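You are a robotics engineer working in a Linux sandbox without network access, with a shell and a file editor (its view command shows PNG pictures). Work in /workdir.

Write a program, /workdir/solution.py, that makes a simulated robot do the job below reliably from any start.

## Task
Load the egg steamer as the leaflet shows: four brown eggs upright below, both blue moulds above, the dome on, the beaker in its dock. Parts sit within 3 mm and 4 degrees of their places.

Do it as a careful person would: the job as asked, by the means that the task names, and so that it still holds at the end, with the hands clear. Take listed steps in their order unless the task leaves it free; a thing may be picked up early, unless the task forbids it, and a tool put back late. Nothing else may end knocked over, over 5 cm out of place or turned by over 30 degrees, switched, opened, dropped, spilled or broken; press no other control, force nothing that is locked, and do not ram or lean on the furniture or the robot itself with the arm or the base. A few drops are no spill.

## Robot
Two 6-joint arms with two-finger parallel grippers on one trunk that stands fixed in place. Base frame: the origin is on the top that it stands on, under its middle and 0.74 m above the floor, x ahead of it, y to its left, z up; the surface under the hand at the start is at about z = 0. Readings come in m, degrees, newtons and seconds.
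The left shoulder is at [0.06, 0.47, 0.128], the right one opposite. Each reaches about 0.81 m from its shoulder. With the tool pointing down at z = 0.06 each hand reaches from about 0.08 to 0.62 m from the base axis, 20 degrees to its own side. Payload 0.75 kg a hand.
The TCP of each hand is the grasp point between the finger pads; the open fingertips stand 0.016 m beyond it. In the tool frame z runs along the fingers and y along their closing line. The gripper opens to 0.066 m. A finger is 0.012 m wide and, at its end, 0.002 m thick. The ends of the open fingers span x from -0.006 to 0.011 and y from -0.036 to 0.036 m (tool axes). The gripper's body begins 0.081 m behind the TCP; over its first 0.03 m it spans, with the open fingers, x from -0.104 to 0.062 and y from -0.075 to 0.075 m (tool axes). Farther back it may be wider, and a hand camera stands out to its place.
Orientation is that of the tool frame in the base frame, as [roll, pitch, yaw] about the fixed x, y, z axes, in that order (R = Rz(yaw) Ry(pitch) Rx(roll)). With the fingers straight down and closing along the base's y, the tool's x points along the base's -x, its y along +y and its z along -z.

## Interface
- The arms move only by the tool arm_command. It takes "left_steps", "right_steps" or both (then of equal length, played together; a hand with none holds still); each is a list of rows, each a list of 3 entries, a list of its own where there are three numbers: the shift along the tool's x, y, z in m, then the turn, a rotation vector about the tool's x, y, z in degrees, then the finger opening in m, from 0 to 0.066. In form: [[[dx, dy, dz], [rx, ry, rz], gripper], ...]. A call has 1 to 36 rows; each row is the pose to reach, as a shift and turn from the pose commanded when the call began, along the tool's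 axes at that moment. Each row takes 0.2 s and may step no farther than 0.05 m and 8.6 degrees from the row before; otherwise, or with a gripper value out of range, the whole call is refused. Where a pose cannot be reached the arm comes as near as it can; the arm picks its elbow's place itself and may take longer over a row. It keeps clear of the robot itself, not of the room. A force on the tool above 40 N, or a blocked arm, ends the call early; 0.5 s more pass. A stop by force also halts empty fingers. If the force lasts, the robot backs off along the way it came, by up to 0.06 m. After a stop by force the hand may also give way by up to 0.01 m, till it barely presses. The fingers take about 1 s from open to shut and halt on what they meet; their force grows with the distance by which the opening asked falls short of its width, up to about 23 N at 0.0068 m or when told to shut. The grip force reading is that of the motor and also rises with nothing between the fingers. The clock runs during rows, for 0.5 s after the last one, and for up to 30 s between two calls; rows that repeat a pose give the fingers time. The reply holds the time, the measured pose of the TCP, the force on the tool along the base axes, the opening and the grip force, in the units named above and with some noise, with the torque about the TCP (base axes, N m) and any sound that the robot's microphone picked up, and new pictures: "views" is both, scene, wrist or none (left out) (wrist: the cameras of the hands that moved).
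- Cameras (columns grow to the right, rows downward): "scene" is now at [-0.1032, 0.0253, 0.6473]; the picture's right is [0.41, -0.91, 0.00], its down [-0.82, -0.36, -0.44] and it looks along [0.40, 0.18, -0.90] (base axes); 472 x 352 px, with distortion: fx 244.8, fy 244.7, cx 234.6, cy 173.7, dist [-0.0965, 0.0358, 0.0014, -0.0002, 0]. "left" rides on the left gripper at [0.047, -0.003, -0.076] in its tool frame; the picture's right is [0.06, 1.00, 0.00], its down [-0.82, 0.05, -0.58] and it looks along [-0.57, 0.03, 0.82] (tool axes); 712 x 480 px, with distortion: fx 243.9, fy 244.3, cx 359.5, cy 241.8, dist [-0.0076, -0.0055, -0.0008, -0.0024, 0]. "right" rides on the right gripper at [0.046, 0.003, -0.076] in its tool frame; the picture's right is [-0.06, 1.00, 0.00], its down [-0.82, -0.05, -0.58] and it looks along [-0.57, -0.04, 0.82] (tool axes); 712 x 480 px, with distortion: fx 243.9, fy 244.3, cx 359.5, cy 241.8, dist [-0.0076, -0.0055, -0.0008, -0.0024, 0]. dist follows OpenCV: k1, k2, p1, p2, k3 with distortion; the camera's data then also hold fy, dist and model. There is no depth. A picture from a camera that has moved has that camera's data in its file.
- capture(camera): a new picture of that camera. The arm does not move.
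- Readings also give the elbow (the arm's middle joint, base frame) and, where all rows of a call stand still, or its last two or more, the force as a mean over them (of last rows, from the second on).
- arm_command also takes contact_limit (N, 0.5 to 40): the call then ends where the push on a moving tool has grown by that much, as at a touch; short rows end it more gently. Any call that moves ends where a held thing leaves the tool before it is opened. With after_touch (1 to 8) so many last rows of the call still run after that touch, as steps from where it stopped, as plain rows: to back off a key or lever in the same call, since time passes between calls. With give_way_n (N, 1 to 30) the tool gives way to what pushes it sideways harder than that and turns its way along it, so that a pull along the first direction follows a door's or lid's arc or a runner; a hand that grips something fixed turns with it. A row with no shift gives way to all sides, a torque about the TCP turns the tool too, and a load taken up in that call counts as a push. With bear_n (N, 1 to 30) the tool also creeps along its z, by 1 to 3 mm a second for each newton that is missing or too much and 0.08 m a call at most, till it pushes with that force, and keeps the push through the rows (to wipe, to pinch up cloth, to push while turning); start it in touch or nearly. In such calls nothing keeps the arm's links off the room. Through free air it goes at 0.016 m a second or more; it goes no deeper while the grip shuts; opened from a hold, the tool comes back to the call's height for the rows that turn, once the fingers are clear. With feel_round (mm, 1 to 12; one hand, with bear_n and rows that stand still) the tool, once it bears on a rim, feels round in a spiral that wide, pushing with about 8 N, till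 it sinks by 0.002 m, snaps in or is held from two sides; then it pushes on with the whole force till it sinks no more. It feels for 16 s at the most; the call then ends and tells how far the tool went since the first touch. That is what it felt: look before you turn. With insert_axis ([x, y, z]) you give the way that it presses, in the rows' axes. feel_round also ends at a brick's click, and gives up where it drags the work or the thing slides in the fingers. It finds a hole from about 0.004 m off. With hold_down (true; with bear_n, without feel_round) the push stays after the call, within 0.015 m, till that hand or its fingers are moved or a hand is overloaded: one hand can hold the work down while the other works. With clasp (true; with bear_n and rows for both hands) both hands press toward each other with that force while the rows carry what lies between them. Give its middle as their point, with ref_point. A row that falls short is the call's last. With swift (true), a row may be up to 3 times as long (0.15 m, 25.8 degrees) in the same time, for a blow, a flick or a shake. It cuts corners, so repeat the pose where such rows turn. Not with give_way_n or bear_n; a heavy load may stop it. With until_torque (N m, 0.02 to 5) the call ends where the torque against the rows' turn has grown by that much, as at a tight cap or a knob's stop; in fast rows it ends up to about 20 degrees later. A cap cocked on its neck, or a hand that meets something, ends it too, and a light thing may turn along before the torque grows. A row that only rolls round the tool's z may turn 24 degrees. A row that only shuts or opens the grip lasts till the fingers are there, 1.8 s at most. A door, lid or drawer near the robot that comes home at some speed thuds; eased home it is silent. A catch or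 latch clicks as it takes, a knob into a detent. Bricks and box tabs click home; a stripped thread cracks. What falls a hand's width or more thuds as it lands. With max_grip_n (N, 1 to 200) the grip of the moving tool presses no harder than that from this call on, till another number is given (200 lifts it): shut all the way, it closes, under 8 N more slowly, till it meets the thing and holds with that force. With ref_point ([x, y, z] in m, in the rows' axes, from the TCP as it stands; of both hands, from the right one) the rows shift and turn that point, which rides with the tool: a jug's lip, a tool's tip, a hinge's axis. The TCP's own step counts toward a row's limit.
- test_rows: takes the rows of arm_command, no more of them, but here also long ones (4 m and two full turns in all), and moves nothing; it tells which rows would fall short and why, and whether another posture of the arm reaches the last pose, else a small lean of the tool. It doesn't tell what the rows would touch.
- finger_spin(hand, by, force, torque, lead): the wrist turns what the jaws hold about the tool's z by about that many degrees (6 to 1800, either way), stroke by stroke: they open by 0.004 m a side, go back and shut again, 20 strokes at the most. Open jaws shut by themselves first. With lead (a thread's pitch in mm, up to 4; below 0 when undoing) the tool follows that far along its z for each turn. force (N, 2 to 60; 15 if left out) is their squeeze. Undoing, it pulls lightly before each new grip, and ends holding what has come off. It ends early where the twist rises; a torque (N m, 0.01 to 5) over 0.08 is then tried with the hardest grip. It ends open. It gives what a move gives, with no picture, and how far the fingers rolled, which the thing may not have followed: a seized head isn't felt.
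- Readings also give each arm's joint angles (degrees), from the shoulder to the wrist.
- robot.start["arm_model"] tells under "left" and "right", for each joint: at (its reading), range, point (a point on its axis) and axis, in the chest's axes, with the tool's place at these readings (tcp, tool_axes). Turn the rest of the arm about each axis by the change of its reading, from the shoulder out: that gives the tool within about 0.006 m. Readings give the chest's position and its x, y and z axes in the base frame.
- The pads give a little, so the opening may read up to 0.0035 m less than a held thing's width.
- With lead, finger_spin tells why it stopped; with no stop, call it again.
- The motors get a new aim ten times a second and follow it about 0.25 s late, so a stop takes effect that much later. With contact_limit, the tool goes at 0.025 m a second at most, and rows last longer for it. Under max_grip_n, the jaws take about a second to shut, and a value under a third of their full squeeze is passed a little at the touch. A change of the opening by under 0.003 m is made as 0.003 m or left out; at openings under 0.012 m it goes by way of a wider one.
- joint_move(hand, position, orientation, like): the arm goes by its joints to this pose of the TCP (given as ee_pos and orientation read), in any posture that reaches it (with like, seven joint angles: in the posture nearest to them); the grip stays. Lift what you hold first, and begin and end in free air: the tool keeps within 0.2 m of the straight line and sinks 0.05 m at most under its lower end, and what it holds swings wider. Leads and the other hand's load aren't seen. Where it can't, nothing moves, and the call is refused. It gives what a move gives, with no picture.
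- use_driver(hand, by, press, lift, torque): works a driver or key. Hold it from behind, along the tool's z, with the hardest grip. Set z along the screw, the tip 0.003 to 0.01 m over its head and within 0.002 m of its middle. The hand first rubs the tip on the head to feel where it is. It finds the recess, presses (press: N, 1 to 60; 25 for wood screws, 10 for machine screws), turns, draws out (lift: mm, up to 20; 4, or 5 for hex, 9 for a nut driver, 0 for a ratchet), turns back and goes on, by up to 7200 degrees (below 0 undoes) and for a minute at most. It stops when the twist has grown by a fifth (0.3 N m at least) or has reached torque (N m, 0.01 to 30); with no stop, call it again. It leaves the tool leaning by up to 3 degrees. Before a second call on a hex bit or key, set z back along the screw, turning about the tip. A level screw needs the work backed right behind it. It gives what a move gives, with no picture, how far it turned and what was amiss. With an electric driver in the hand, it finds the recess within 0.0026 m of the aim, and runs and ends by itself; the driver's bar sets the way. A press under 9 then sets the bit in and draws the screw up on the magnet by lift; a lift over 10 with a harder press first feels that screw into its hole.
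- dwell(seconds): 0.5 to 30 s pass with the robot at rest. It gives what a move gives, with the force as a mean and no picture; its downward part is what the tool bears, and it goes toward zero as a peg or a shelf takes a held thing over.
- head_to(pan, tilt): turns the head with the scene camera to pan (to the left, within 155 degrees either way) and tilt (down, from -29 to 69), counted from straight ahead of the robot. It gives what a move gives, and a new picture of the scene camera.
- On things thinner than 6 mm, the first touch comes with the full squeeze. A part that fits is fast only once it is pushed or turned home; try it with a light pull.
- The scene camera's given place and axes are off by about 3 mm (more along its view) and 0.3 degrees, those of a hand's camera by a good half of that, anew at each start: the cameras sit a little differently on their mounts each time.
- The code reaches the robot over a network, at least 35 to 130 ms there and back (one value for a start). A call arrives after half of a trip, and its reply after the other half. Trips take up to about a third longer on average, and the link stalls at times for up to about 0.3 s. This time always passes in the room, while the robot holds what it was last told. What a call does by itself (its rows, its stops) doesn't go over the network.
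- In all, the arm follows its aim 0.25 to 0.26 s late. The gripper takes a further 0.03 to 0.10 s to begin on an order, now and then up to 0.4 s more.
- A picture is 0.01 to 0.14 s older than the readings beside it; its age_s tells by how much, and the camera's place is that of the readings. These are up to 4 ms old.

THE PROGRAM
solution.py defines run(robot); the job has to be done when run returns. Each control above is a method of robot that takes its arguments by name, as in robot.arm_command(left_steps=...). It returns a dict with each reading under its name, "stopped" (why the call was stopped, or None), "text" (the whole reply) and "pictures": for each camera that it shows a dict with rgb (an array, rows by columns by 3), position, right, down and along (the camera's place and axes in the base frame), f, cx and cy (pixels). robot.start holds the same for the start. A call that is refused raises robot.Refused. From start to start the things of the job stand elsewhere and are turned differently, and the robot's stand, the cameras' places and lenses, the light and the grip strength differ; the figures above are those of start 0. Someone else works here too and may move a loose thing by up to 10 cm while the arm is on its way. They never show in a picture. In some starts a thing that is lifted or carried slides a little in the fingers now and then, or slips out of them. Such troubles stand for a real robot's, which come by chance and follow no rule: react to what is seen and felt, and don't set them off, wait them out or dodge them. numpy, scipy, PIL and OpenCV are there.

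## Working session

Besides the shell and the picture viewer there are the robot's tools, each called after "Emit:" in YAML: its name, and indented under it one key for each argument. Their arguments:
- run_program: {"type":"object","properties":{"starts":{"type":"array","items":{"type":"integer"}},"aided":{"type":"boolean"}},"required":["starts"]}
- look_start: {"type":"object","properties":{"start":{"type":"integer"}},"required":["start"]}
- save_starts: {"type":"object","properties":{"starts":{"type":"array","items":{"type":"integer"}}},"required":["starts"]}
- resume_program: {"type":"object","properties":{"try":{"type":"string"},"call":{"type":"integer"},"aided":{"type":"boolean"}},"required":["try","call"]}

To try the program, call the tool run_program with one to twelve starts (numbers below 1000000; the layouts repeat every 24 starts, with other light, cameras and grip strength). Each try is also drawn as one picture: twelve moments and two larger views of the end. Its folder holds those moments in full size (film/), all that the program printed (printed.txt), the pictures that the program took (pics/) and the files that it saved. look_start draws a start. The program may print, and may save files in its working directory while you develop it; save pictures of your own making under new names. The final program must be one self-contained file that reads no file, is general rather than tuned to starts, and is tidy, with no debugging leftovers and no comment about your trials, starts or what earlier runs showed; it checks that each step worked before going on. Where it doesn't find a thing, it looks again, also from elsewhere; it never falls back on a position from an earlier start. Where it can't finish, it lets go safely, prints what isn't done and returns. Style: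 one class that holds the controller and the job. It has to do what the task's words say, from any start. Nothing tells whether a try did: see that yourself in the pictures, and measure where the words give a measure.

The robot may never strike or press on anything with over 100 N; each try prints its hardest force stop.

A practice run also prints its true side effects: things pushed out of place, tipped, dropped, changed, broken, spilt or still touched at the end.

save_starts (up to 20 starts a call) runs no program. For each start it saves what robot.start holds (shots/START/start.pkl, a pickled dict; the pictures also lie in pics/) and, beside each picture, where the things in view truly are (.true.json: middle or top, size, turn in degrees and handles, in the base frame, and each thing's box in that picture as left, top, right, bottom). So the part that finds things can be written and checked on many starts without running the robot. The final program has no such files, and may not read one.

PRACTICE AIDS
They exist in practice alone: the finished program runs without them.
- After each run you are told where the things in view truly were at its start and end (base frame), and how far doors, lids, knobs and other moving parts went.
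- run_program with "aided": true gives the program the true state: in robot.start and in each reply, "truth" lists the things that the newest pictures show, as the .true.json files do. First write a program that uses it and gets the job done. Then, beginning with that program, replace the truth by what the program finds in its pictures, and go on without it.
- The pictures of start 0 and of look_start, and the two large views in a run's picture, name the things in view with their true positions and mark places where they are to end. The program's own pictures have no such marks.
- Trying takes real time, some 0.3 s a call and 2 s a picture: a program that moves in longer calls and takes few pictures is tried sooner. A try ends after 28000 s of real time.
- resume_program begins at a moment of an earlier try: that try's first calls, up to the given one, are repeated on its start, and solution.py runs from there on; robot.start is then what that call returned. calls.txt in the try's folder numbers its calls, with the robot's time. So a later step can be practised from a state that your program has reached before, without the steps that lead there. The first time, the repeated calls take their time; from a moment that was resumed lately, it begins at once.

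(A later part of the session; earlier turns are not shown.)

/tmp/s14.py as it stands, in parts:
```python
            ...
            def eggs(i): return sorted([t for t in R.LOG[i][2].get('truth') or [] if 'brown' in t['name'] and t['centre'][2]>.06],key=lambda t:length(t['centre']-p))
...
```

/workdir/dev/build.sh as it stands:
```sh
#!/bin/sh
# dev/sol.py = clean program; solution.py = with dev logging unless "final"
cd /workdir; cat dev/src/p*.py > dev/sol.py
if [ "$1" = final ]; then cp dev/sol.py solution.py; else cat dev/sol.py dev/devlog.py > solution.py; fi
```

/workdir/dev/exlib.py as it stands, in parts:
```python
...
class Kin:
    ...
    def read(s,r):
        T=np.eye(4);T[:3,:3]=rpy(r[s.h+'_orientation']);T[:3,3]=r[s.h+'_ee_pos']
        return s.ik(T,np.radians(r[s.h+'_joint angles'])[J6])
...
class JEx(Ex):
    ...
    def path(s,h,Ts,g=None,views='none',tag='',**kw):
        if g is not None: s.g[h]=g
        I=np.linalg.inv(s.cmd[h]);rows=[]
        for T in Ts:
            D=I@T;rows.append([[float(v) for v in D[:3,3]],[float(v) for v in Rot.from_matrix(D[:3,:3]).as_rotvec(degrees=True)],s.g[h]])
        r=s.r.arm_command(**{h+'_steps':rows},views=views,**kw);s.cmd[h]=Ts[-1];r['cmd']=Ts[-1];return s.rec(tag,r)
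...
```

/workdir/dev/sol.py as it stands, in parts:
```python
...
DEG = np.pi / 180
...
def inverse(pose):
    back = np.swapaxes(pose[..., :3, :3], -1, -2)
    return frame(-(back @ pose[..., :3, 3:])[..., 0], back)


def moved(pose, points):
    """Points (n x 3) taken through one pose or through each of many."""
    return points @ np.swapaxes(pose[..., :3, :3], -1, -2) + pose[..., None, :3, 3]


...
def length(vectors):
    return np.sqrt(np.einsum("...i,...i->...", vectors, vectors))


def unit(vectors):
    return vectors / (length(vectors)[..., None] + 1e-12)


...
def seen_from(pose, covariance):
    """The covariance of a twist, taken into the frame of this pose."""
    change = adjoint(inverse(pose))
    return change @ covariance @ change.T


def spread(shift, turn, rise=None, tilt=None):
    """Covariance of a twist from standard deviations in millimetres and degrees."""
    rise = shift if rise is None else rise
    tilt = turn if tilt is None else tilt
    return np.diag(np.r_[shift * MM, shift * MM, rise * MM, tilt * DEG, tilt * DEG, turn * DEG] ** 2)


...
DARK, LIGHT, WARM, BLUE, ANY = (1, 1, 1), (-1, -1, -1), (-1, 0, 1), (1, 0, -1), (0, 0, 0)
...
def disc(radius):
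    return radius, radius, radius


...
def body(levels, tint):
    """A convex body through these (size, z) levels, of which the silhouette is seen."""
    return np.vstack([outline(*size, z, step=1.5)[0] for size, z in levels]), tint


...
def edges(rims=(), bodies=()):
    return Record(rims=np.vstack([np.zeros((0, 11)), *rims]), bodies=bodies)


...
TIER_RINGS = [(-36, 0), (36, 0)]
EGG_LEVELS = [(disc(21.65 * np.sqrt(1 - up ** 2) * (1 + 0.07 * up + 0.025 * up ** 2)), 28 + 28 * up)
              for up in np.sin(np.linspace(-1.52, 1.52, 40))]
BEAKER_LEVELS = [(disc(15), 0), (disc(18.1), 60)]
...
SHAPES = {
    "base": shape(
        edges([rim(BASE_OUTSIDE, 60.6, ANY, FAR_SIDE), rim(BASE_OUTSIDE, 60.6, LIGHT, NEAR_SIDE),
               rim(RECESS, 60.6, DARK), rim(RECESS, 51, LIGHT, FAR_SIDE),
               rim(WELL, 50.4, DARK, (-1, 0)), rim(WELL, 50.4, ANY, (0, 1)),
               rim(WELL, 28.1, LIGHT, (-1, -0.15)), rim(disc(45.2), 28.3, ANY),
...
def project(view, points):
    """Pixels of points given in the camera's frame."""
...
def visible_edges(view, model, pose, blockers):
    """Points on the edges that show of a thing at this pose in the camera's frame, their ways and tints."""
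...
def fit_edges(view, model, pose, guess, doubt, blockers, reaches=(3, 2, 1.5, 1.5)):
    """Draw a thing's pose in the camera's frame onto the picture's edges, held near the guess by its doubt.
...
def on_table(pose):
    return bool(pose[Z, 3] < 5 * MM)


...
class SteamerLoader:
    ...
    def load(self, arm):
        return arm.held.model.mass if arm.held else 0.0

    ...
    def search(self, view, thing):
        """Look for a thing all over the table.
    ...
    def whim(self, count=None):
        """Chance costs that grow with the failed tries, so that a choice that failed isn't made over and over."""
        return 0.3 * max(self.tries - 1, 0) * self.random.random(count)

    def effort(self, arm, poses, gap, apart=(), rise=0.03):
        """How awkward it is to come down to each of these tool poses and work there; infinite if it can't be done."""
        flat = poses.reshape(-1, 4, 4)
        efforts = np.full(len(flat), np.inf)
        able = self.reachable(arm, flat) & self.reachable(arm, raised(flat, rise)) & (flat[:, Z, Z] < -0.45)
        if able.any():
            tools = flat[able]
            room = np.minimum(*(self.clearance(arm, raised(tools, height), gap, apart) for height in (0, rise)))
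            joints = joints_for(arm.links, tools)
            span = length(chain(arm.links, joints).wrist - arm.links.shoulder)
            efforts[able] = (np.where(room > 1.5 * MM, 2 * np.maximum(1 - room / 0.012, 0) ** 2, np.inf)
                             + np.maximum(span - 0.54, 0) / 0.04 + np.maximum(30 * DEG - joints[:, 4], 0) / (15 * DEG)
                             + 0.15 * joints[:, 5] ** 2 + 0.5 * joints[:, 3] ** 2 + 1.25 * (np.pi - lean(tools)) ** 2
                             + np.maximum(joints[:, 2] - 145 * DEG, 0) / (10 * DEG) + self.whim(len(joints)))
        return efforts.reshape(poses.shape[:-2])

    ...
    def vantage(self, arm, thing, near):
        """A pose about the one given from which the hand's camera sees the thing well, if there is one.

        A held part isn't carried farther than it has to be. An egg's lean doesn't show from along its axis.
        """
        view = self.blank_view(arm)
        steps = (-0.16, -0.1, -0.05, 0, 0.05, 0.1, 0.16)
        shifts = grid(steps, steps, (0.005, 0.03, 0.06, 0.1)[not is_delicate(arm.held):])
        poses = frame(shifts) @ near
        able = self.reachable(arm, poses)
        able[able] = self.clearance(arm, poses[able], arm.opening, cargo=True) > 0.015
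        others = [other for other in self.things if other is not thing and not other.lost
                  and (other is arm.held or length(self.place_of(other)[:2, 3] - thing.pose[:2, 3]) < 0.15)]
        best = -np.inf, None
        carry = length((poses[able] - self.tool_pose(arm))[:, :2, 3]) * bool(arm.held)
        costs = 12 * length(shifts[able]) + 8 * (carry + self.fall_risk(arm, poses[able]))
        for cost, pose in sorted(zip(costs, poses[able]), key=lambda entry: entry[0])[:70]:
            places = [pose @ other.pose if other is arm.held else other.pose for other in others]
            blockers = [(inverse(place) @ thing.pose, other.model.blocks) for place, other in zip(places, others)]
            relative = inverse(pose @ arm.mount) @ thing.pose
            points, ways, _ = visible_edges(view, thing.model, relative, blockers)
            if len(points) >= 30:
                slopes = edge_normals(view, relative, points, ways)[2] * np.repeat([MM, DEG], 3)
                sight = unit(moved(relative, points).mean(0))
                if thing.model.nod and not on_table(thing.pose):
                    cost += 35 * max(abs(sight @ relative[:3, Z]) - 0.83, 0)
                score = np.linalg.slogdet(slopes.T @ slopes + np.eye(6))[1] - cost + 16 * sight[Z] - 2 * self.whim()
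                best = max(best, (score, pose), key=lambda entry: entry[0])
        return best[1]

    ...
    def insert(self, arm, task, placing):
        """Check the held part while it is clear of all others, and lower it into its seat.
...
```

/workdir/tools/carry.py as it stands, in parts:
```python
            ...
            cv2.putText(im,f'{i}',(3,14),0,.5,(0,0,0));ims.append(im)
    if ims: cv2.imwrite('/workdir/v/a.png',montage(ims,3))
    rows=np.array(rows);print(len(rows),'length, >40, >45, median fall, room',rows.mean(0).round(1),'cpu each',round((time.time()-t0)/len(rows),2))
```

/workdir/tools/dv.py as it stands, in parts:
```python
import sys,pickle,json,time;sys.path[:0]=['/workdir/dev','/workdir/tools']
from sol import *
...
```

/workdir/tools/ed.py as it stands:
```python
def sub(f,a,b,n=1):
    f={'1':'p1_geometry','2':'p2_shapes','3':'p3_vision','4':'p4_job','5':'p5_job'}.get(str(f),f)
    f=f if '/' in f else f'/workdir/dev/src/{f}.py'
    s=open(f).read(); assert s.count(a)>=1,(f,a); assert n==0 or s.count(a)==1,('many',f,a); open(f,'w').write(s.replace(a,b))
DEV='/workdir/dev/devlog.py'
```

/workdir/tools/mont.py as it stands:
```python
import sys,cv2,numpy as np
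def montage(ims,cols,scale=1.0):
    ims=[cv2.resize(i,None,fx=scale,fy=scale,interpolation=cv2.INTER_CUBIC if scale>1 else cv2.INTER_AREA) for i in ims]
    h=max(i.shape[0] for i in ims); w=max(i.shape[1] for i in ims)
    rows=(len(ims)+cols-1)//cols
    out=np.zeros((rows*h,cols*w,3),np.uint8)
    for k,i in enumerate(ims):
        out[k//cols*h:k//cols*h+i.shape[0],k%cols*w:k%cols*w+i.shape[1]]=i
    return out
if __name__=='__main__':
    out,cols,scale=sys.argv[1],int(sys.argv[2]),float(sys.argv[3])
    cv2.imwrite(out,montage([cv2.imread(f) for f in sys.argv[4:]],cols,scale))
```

```bash
cd /workdir; cat > /tmp/s62.py <<'E'
import sys; sys.path.insert(0,'/workdir/tools')
from dv import *
import sol
D=pickle.load(open('/tmp/eggs.pkl','rb'))
US=np.sin(np.linspace(-1.52,1.52,40))
def model(r,a,b,h=28):
    m=Record(**vars(SHAPES['egg']))
    L=[(disc(r*np.sqrt(1-u*u)*(1+a*u+b*u*u)),28+h*u) for u in US]
    m.near=m.far=edges([],[body(L,WARM)]);return m
m=model(21.45,.07,0,28.4);rows=[]
for x in D:
    if not x['seated'] or x['off']<28: continue
    v=x['v'];v.smooth=v.smooth.astype(np.float32)
    g=inverse(x['cam'])@x['U'];bl=[(inverse(P)@x['U'],SHAPES[k].blocks) for k,P in x['others'] if length(P[:3,3]-x['U'][:3,3])<.15]
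    f=fit_edges(v,m,g,g,seen_from(inverse(m.middle),spread(5,8)),bl)
    P=x['cam']@f.pose;c=(P@m.middle)[:3,3];s=unit(x['cam'][:3,3]-c);h=unit(s*[1,1,0]);l=np.cross((0,0,1),h)
    rows.append((P[:3,2]@h/DEG,P[:3,2]@l/DEG,x,f,bl))
a=np.array([r[:2] for r in rows]);print(len(a),a.mean(0),a.std(0),np.median(abs(a),0))
rows.sort(key=lambda r:-np.hypot(r[0]/2,r[1]))
ims=[]
for t,s,x,f,bl in rows[:8]:
    print(x['name'],'%.1f %.1f'%(t,s),f.count,'%.2f'%f.match,round(x['off']))
    v=x['v'];pts,ways,tints=visible_edges(v,m,f.pose,bl);px=project(v,moved(f.pose,pts));c=px.mean(0).astype(int);r=55
    im=cv2.resize(np.clip(v.smooth[c[1]-r:c[1]+r,c[0]-r:c[0]+r,::-1],0,255).astype(np.uint8),None,fx=2.8,fy=2.8,interpolation=cv2.INTER_CUBIC)
    for p in px: cv2.circle(im,tuple(((p-c+r+.5)*2.8).astype(int).tolist()),1,(0,255,0),-1)
    ims.append(im)
cv2.imwrite('/workdir/v/a.png',montage(ims,4))
E
python3 /tmp/s62.py
```

```text
54 [ 0.17 -0.14] [3.6  1.57] [2.39 0.85]
('049_start123', 140) 6.5 -5.3 40 0.82 33
('049_start129', 174) 7.8 -3.8 40 0.79 33
('049_start122', 86) -6.4 -4.1 30 0.68 35
('049_start126', 114) -9.2 -0.0 31 0.79 35
('049_start123', 136) 7.5 1.3 40 0.82 30
('049_start125', 128) -2.3 3.4 34 0.94 32
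('049_start130', 141) -2.9 2.9 32 0.85 44
('049_start132', 112) 6.1 -0.9 40 0.74 31
```

View /workdir/v/a.png

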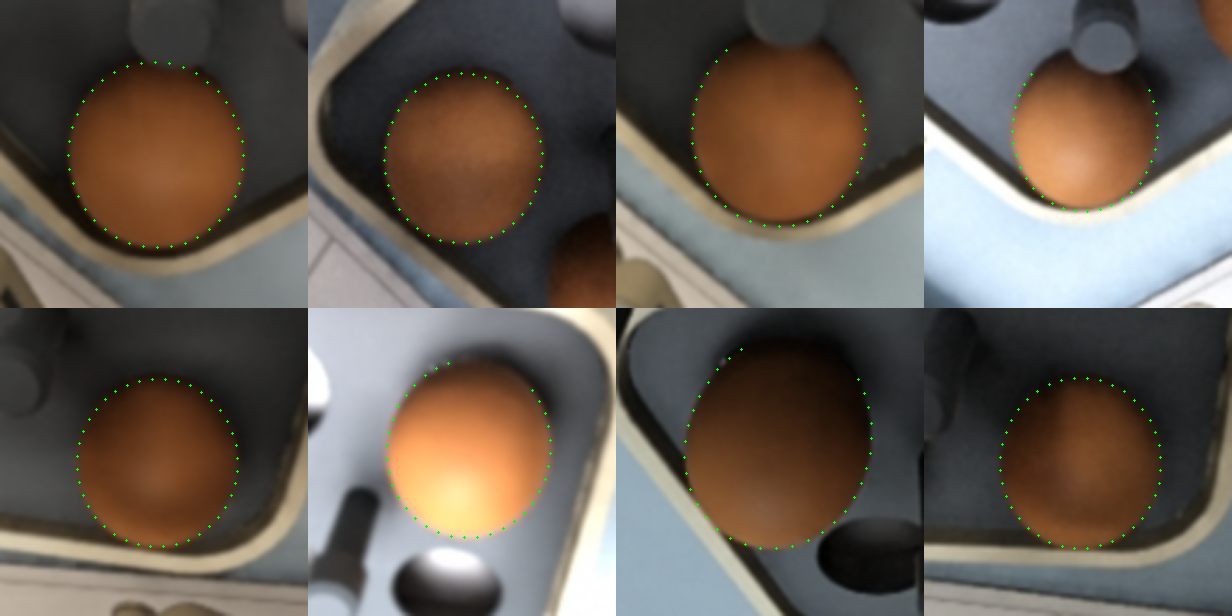

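```bash
cd /workdir; cat > /tmp/s63.py <<'E'
import glob,re,sys,collections
H=collections.Counter()
for d in sorted(sum((glob.glob('/workdir/runs/'+p+'*') for p in sys.argv[1:]),[])):
    tr=open(d+'/trace.txt').read().splitlines();cur=None
    for l in tr:
        m=re.search(r'^\[(\d+).*TAKE \w+ egg.*joints \[(.*?)\] lean (\d+)',l)
        if m: cur=[f'{d[14:]} {m[1]} pitch{m[3]}'];seq=[];continue
        if cur is None: continue
        m=re.search(r'see [lr] egg(\*?) .*tilt (\d+)',l)
        if m: seq.append(m[2]+m[1])
        m=re.search(r'PUT.*joints \[(.*?)\]',l)
        if m: seq.append('PUT')
        m=re.search(r'TOUCH (.*)',l)
        if m: seq.append('T'+m[1])
        m=re.search(r'MISFIT egg \[(.*?)\] \[(.*?)\].*tilt (\d+)',l)
        if m:
            H[int(m[3])]+=1
            if 3<=int(m[3])<15: print(cur[0],' '.join(seq),'| est',m[2].split()[3:])
            cur=None
print(sorted(H.items()))
E
python3 /tmp/s63.py 037 038 040 044 047 048 049
```

```text
037_start56 129 pitch12 44 45* PUT 3* T1.8 4* 5 5 | est ['-3.3', '2.9']
037_start56 260 pitch0 40 38* PUT 3* T0.7 3* 3 3 | est ['-1.7', '-2.6']
037_start62 229 pitch20 43 40* PUT 4* T1.6 4* 4 4 | est ['-3.8', '0.4']
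037_start64 175 pitch15 36 36* PUT 3* T1.9 3* 3 3 | est ['-3.1', '0.8']
037_start64 244 pitch39 85 85* PUT 4* T1.6 4* 4 | est ['-1.5', '0.8']
037_start64 296 pitch17 0 0* PUT 7* T1.9 7* 7 7 | est ['0.1', '4.4']
037_start64 322 pitch6 7 4 4 4 4 | est ['5.9', '-0.6']
037_start64 343 pitch7 4 4* PUT 3* T0.9 3* 3 3 | est ['-0.7', '1.5']
038_start68 140 pitch0 0 0 0* PUT 3* T2.2 3* 3 3 | est ['-0.8', '-1.9']
038_start70 300 pitch12 3 3 3 3* PUT 3* T1.0 3* 3 3 | est ['-2.2', '-0.']
040_start75 93 pitch0 0 1* PUT 1* T0.8 1* 3 3 | est ['0.6', '2.9']
040_start84 146 pitch24 0 0 0 0* PUT 8* T3.6 8* 7* T2.2 6* 6 6 | est ['0.2', '4.2']
044_start96 117 pitch12 0 7* PUT 6* T-0.0 6* 5 5 | est ['1.5', '-4.5']
044_start97 148 pitch47 101 100* PUT 4* T0.4 4* 4 4 | est ['0.1', '-2.9']
047_start104 63 pitch0 0 0 1* PUT 0* T2.0 0* 3 3 | est ['-0.9', '1.8']
048_start102 122 pitch0 0 1* PUT 4* T3.3 4* 4 4 | est ['0.2', '2.3']
048_start112 163 pitch12 0 0 0 1* PUT 1* T1.7 1* 3 3 | est ['-0.7', '-3.']
048_start113 121 pitch0 0 0* PUT 3* T1.2 3* 3 3 | est ['0.8', '-0.4']
048_start117 117 pitch0 0 0 0 1* PUT 3* T1.1 2* 3 3 | est ['2.4', '0.5']
048_start82 114 pitch0 0 0* PUT 2* T3.1 3* 10 10 | est ['-0.7', '1.5']
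049_start121 105 pitch0 0 3* PUT 3* T3.1 3* 3 3 3 3 | est ['-0.5', '3.1']
049_start123 66 pitch0 0 1* PUT 4* T3.6 4* 4* T3.3 4* 4 4 4 4 | est ['-1.2', '4.']
049_start131 93 pitch0 0 4* PUT 3* T3.0 3* 3 3 | est ['0.5', '5.1']
049_start131 188 pitch12 0 1* PUT 1* T0.8 1* 3 3 3 3 | est ['-0.6', '3.1']
[(0, 114), (1, 135), (2, 20), (3, 13), (4, 6), (5, 2), (6, 1), (7, 1), (10, 1), (16, 1), (21, 1), (22, 1), (25, 1), (31, 1), (36, 2), (39, 1), (40, 2), (42, 1), (43, 1), (44, 1), (45, 3), (46, 2), (47, 2), (48, 1), (71, 1)]
```

```bash
cd /workdir; for r in 037 038 040 047 048 049; do cat runs/$r*/trace.txt | grep "TAKE.*mould" | python3 -c "
import sys,re,collections
C=collections.Counter();o=[]
for l in sys.stdin:
    j=list(map(float,re.search(r'joints \[(.*?)\]',l)[1].split()));p=round((j[1]+j[2]+j[4]-180)/12)*12;C[p]+=1
    if p>0: o.append(re.sub(r'\s+',' ',l[l.index('mould')+5:].strip()))
print('$r',sorted(C.items()),o)"; done; grep -n "def pointing" -A6 dev/src/p1_geometry.py
```

```text
037 [(-24, 1), (-12, 5), (0, 13), (12, 2), (24, 2)] ['[231.7 347.5 15.4] joints [-81.4 -2. 150.1 46.3 59.3 23.9] lean 42', '[405.4 232. 109.5] joints [-36.8 18.3 82. 3.9 86.3 26.2] lean 8', '[381.2 222.4 111.4] joints [-39.4 16.4 84.7 3.1 86.6 59.6] lean 8', '[103.6 114.8 16.6] joints [-108.9 16.9 119.5 45.8 62.1 55.1] lean 40']
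038 [] []
040 [(-12, 7), (0, 17), (12, 1)] ['[120.4 360.4 0. ] joints [-60.8 -21.6 153.5 -0.2 60.1 -0.9] lean 12']
047 [(-12, 8), (0, 12), (12, 1)] ['[120.3 359.6 -0. ] joints [-61.1 -21.4 153.5 -0.3 60. -1. ] lean 12']
048 [(-12, 8), (0, 17)] []
049 [(-12, 4), (0, 18), (12, 4), (24, 1)] ['[222.4 303.5 -0. ] joints [-55.3 -5.9 138.9 13.6 53.1 55.8] lean 12', '[383.6 228.2 109.2] joints [-37.7 16.3 85.2 1.7 86.3 20.6] lean 8', '[108.9 313.5 0. ] joints [-73.1 -13.4 146.7 0.4 58.8 1.3] lean 12', '[197. 266.1 0. ] joints [-64.4 -2.6 135. 12.1 55.1 47.9] lean 12', '[120.6 359.9 0. ] joints [-60.7 -10.4 147.3 -0.3 67.1 -0.5] lean 24']
210:def pointing(yaw, pitch=0.0):
211-    """A hand pointing down; yaw turns its front from the base's x, pitch swings its fingers to the front."""
212-    return frame(rotation=about(Z, yaw) @ about(Y, np.pi - np.asarray(pitch)))
213-
214-
215-def weight_torques(links, joints, load=0.0):
216-    """Torque (N m) that the arm's weight and a load (kg) at the TCP put on each joint."""
```

```bash
cd /workdir; cat > /tmp/e61.py <<'E'
import sys; sys.path.insert(0,'/workdir/tools')
from ed import *
sub(4,'''                             + np.maximum(joints[:, 2] - 145 * DEG, 0) / (10 * DEG) + self.whim(len(joints)))
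''','''                             + self.whim(len(joints)))
''')
sub(2,'''EGG_LEVELS = [(disc(21.65 * np.sqrt(1 - up ** 2) * (1 + 0.07 * up + 0.025 * up ** 2)), 28 + 28 * up)
''','''EGG_LEVELS = [(disc(21.45 * np.sqrt(1 - up ** 2) * (1 + 0.07 * up)), 28 + 28.4 * up)
''')
sub(5,'''        A held part isn't carried farther than it has to be. An egg's lean doesn't show from along its axis.
''','''        A held part isn't carried farther than it has to be. An egg's or a mould's lean doesn't show along its axis.
''')
sub(5,'''                if thing.model.nod and not on_table(thing.pose):
''','''                if thing.kind in ("egg", "mould") and not on_table(thing.pose):
''')
E
python3 /tmp/e61.py && dev/build.sh && awk 'length($0)>120' dev/sol.py; rm /tmp/eggs.pkl; grep -n "see l egg\*" runs/049_start1{21,23,31}/trace.txt | awk '$0 !~ /tilt [01] /' | cut -c1-175 | head -20
```

```text
runs/049_start121/trace.txt:139:[86 t132]    see l egg* True n24 m0.81 s2 [ 0.2  0.2 -1.4  3.1  0.5 -0. ] | true [162. 128.  57.] tilt 2 est-true [ 0.1 -2.5  0.2]
runs/049_start121/trace.txt:147:[90 t144]    see l egg* True n24 m0.89 s2 [ 0.3  0.8 -1.3  3.2  0.1 -0.1] | true [404. 300.  88.] tilt 2 est-true [-0.7 -0.1  0.5]
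runs/049_start121/trace.txt:180:[111 t172]    see l egg* None n24 m0.97 s7 [ 1.7 -0.7 -2.6  3.  -1.8  0.1] | true [106. 194.  57.] tilt 3 est-true [-1.1 -1.1  1. ]
runs/049_start121/trace.txt:188:[115 t184]    see l egg* True n24 m0.92 s4 [ 1.4 -1.  -2.1  1.8 -1.4 -0. ] | true [414. 232.  87.] tilt 3 est-true [0.3 0.5 1.6]
runs/049_start121/trace.txt:195:[119 t187]    see l egg* None n21 m0.75 s6 [-0.2  2.7 -2.2  7.8  1.2 -0.3] | true [415. 232.  67.] tilt 3 est-true [-0.6  0.3  0.9]
runs/049_start123/trace.txt:125:[75 t129]    see l egg* None n24 m0.93 s10 [-1.6  1.3 -2.6  3.4  3.5  0.1] | true [423. 181.  87.] tilt 4 est-true [-1.2  0.8  1.6]
runs/049_start123/trace.txt:133:[80 t134]    see l egg* None n25 m0.89 s8 [-1.2 -1.6 -1.6 -2.9  2.6  0.1] | true [424. 182.  67.] tilt 4 est-true [-1.2  0.3  1.7]
runs/049_start123/trace.txt:138:[82 t136]    see l egg* None n24 m0.90 s8 [-1.7  0.9 -2.5  2.4  3.6 -0.1] | true [424. 182.  85.] tilt 4 est-true [-0.4  0.7  1.5]
runs/049_start123/trace.txt:145:[86 t140]    see l egg* None n25 m0.88 s8 [-1.3 -1.9 -1.4 -3.4  2.6 -0.2] | true [424. 182.  67.] tilt 4 est-true [-0.7  0.2  1.5]
runs/049_start123/trace.txt:185:[106 t177]    see l egg* True n24 m0.93 s0 [-0.5  1.1 -0.3  2.4  1.1  0. ] | true [424. 181.  97.] tilt 4 est-true [-0.2  0.8 -0.2]
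runs/049_start123/trace.txt:188:[109 t192]    see l egg* True n24 m0.87 s2 [-0.1  1.7 -0.8  4.5  0.4  0.4] | true [122.  81.  52.] tilt 3 est-true [-1.6  0.4  0.5]
runs/049_start123/trace.txt:346:[206 t353]    see l egg* None n25 m0.94 s8 [-3.6  0.2  2.3  1.   9.8  0.5] | true [ 153. -121.   50.] tilt 84 est-true [ 0.9 -1.6  0.5]
runs/049_start123/trace.txt:350:[209 t368]    see l egg* None n25 m0.97 s6 [-2.5  0.5  2.6  1.4  7.5  0.8] | true [164.  59.  57.] tilt 6 est-true [-1.5  1.5 -2.9]
runs/049_start131/trace.txt:170:[99 t166]    see l egg* None n26 m0.97 s8 [ 1.   1.2 -2.6  1.5 -2.6  0.1] | true [115.  74.  57.] tilt 4 est-true [-0.7 -1.4  1.1]
runs/049_start131/trace.txt:178:[103 t179]    see l egg* None n26 m0.87 s8 [ 1.1  1.4 -2.3  1.3 -2.7  0.2] | true [417. 286.  88.] tilt 3 est-true [-0.1  5.   1.2]
runs/049_start131/trace.txt:185:[107 t183]    see l egg* True n26 m0.80 s5 [ 0.5 -1.  -1.1 -4.  -1.9  0. ] | true [417. 287.  67.] tilt 3 est-true [-1.5  3.8  0.4]
runs/049_start131/trace.txt:217:[123 t209]    see l egg* True n25 m0.94 s1 [-1.4  0.6 -0.4  1.1  2.3  0.2] | true [415. 290.  96.] tilt 3 est-true [-0.9  3.8 -0.1]
runs/049_start131/trace.txt:247:[145 t257]    see l egg* True n26 m0.86 s24 n26 m0.91 s2 [ 1.6  1.9 -3.5  3.6 -3.2  0.7] | true [416. 288.  86.] tilt 4 est-true [-1.6  4.2 -0.
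runs/049_start131/trace.txt:279:[165 t284]    see l egg* True n26 m0.95 s3 [ 0.   0.9 -1.2  1.3 -0.9  0.1] | true [148.   8.  58.] tilt 2 est-true [ 0.1  0.4 -0.2]
```

```bash
cd /workdir; cat > /tmp/s64.py <<'E'
import glob,re,sys,collections,numpy as np
rows=[]
for d in sorted(sum((glob.glob('/workdir/runs/'+p+'*') for p in sys.argv[1:]),[])):
    tr=open(d+'/trace.txt').read().splitlines();cur=None
    for l in tr:
        m=re.search(r'TAKE \w+ egg \[(.*?)\]',l)
        if m: cur=0 if float(m[1].split()[2])<5 else None;continue
        if cur is None: continue
        m=re.search(r'^\[(\d+).*see [lr] egg\* (\w+) n(\d+) m(\S+) s(\d+) (.*?)\[(.*?)\].*tilt (\d+) est-true \[(.*?)\]',l)
        if m:
            cur+=1;v=list(map(float,m[7].split()))
            if cur<=2: rows.append((cur,m[2],int(m[3]),float(m[4]),int(m[5]),bool(m[6].strip()),v[2],np.hypot(v[3],v[4]),int(m[8]),float(m[9].split()[2]),d[14:],m[1]))
for k in (1,2):
  for res in ('True','None'):
    for t in (0,1,2,3,4):
        r=[x for x in rows if x[0]==k and x[1]==res and min(x[8],4)==t]
        if r: print(k,res,'tilt',t,len(r),'dz %.1f±%.1f'%(np.mean([x[6] for x in r]),np.std([x[6] for x in r])),'strain %.1f'%np.mean([x[4] for x in r]),'ez %.1f'%np.mean([x[9] for x in r]), [(x[6],x[4]) for x in r] if len(r)<9 else '')
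E
python3 /tmp/s64.py 037 038 040 044 047 048 049
```

```text
1 True tilt 0 177 dz -0.3±1.0 strain 1.5 ez 0.1 
1 True tilt 1 82 dz -0.4±0.7 strain 1.5 ez -0.1 
1 True tilt 2 29 dz -0.9±1.1 strain 2.1 ez -0.0 
1 True tilt 3 5 dz 0.3±0.8 strain 3.4 ez -0.0 [(1.6, 4), (-0.3, 4), (0.7, 2), (-0.7, 4), (0.1, 3)]
1 True tilt 4 2 dz 0.6±0.4 strain 10.5 ez 0.5 [(0.2, 15), (1.0, 6)]
1 None tilt 0 4 dz 0.2±0.5 strain 9.0 ez -0.3 [(0.4, 9), (0.8, 7), (0.2, 6), (-0.6, 14)]
1 None tilt 1 3 dz 2.6±0.6 strain 8.3 ez -0.9 [(1.8, 8), (3.1, 10), (3.0, 7)]
1 None tilt 3 2 dz -0.9±1.7 strain 7.0 ez 0.5 [(0.8, 7), (-2.6, 7)]
1 None tilt 4 2 dz -1.1±1.5 strain 7.0 ez 0.8 [(0.4, 6), (-2.6, 8)]
2 True tilt 0 103 dz -0.0±0.6 strain 0.5 ez -0.5 
2 True tilt 1 141 dz 0.0±0.7 strain 0.9 ez -0.5 
2 True tilt 2 14 dz 0.0±2.0 strain 3.0 ez -0.4 
2 True tilt 3 9 dz -0.1±1.0 strain 2.9 ez -0.3 
2 True tilt 4 2 dz -4.1±0.6 strain 26.5 ez -0.5 [(-4.7, 29), (-3.5, 24)]
2 None tilt 0 1 dz 3.0±0.0 strain 12.0 ez -3.8 [(3.0, 12)]
2 None tilt 1 4 dz 2.0±1.6 strain 7.5 ez -2.1 [(0.7, 6), (3.7, 13), (0.1, 3), (3.6, 8)]
2 None tilt 3 3 dz -2.5±0.6 strain 8.7 ez 1.6 [(-2.0, 7), (-3.3, 11), (-2.3, 8)]
2 None tilt 4 5 dz -1.3±1.5 strain 10.6 ez 0.8 [(-0.7, 12), (-2.2, 10), (1.5, 13), (-2.4, 8), (-2.6, 10)]
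```

```bash
cd /workdir; cp -r dev/src dev/src_050; python3 tools/mock.py 1 6 2>&1 | cut -c1-200 | tail -3; dev/build.sh final; wc -l solution.py; python3 -m pyflakes solution.py 2>/dev/null | head; grep -c "DEV" solution.py
```

```text
1  pan(1.8) rack egg egg egg egg tier20 mould12 mould dome beaker30d0  risk 192 rows 1200 top0.24 39s 
6  pan(1.8) rack egg egg egg12 egg tier40 mould12 mould dome beaker20d12  risk 137 rows 1224 top0.24 35s 
2078 solution.py
0
```

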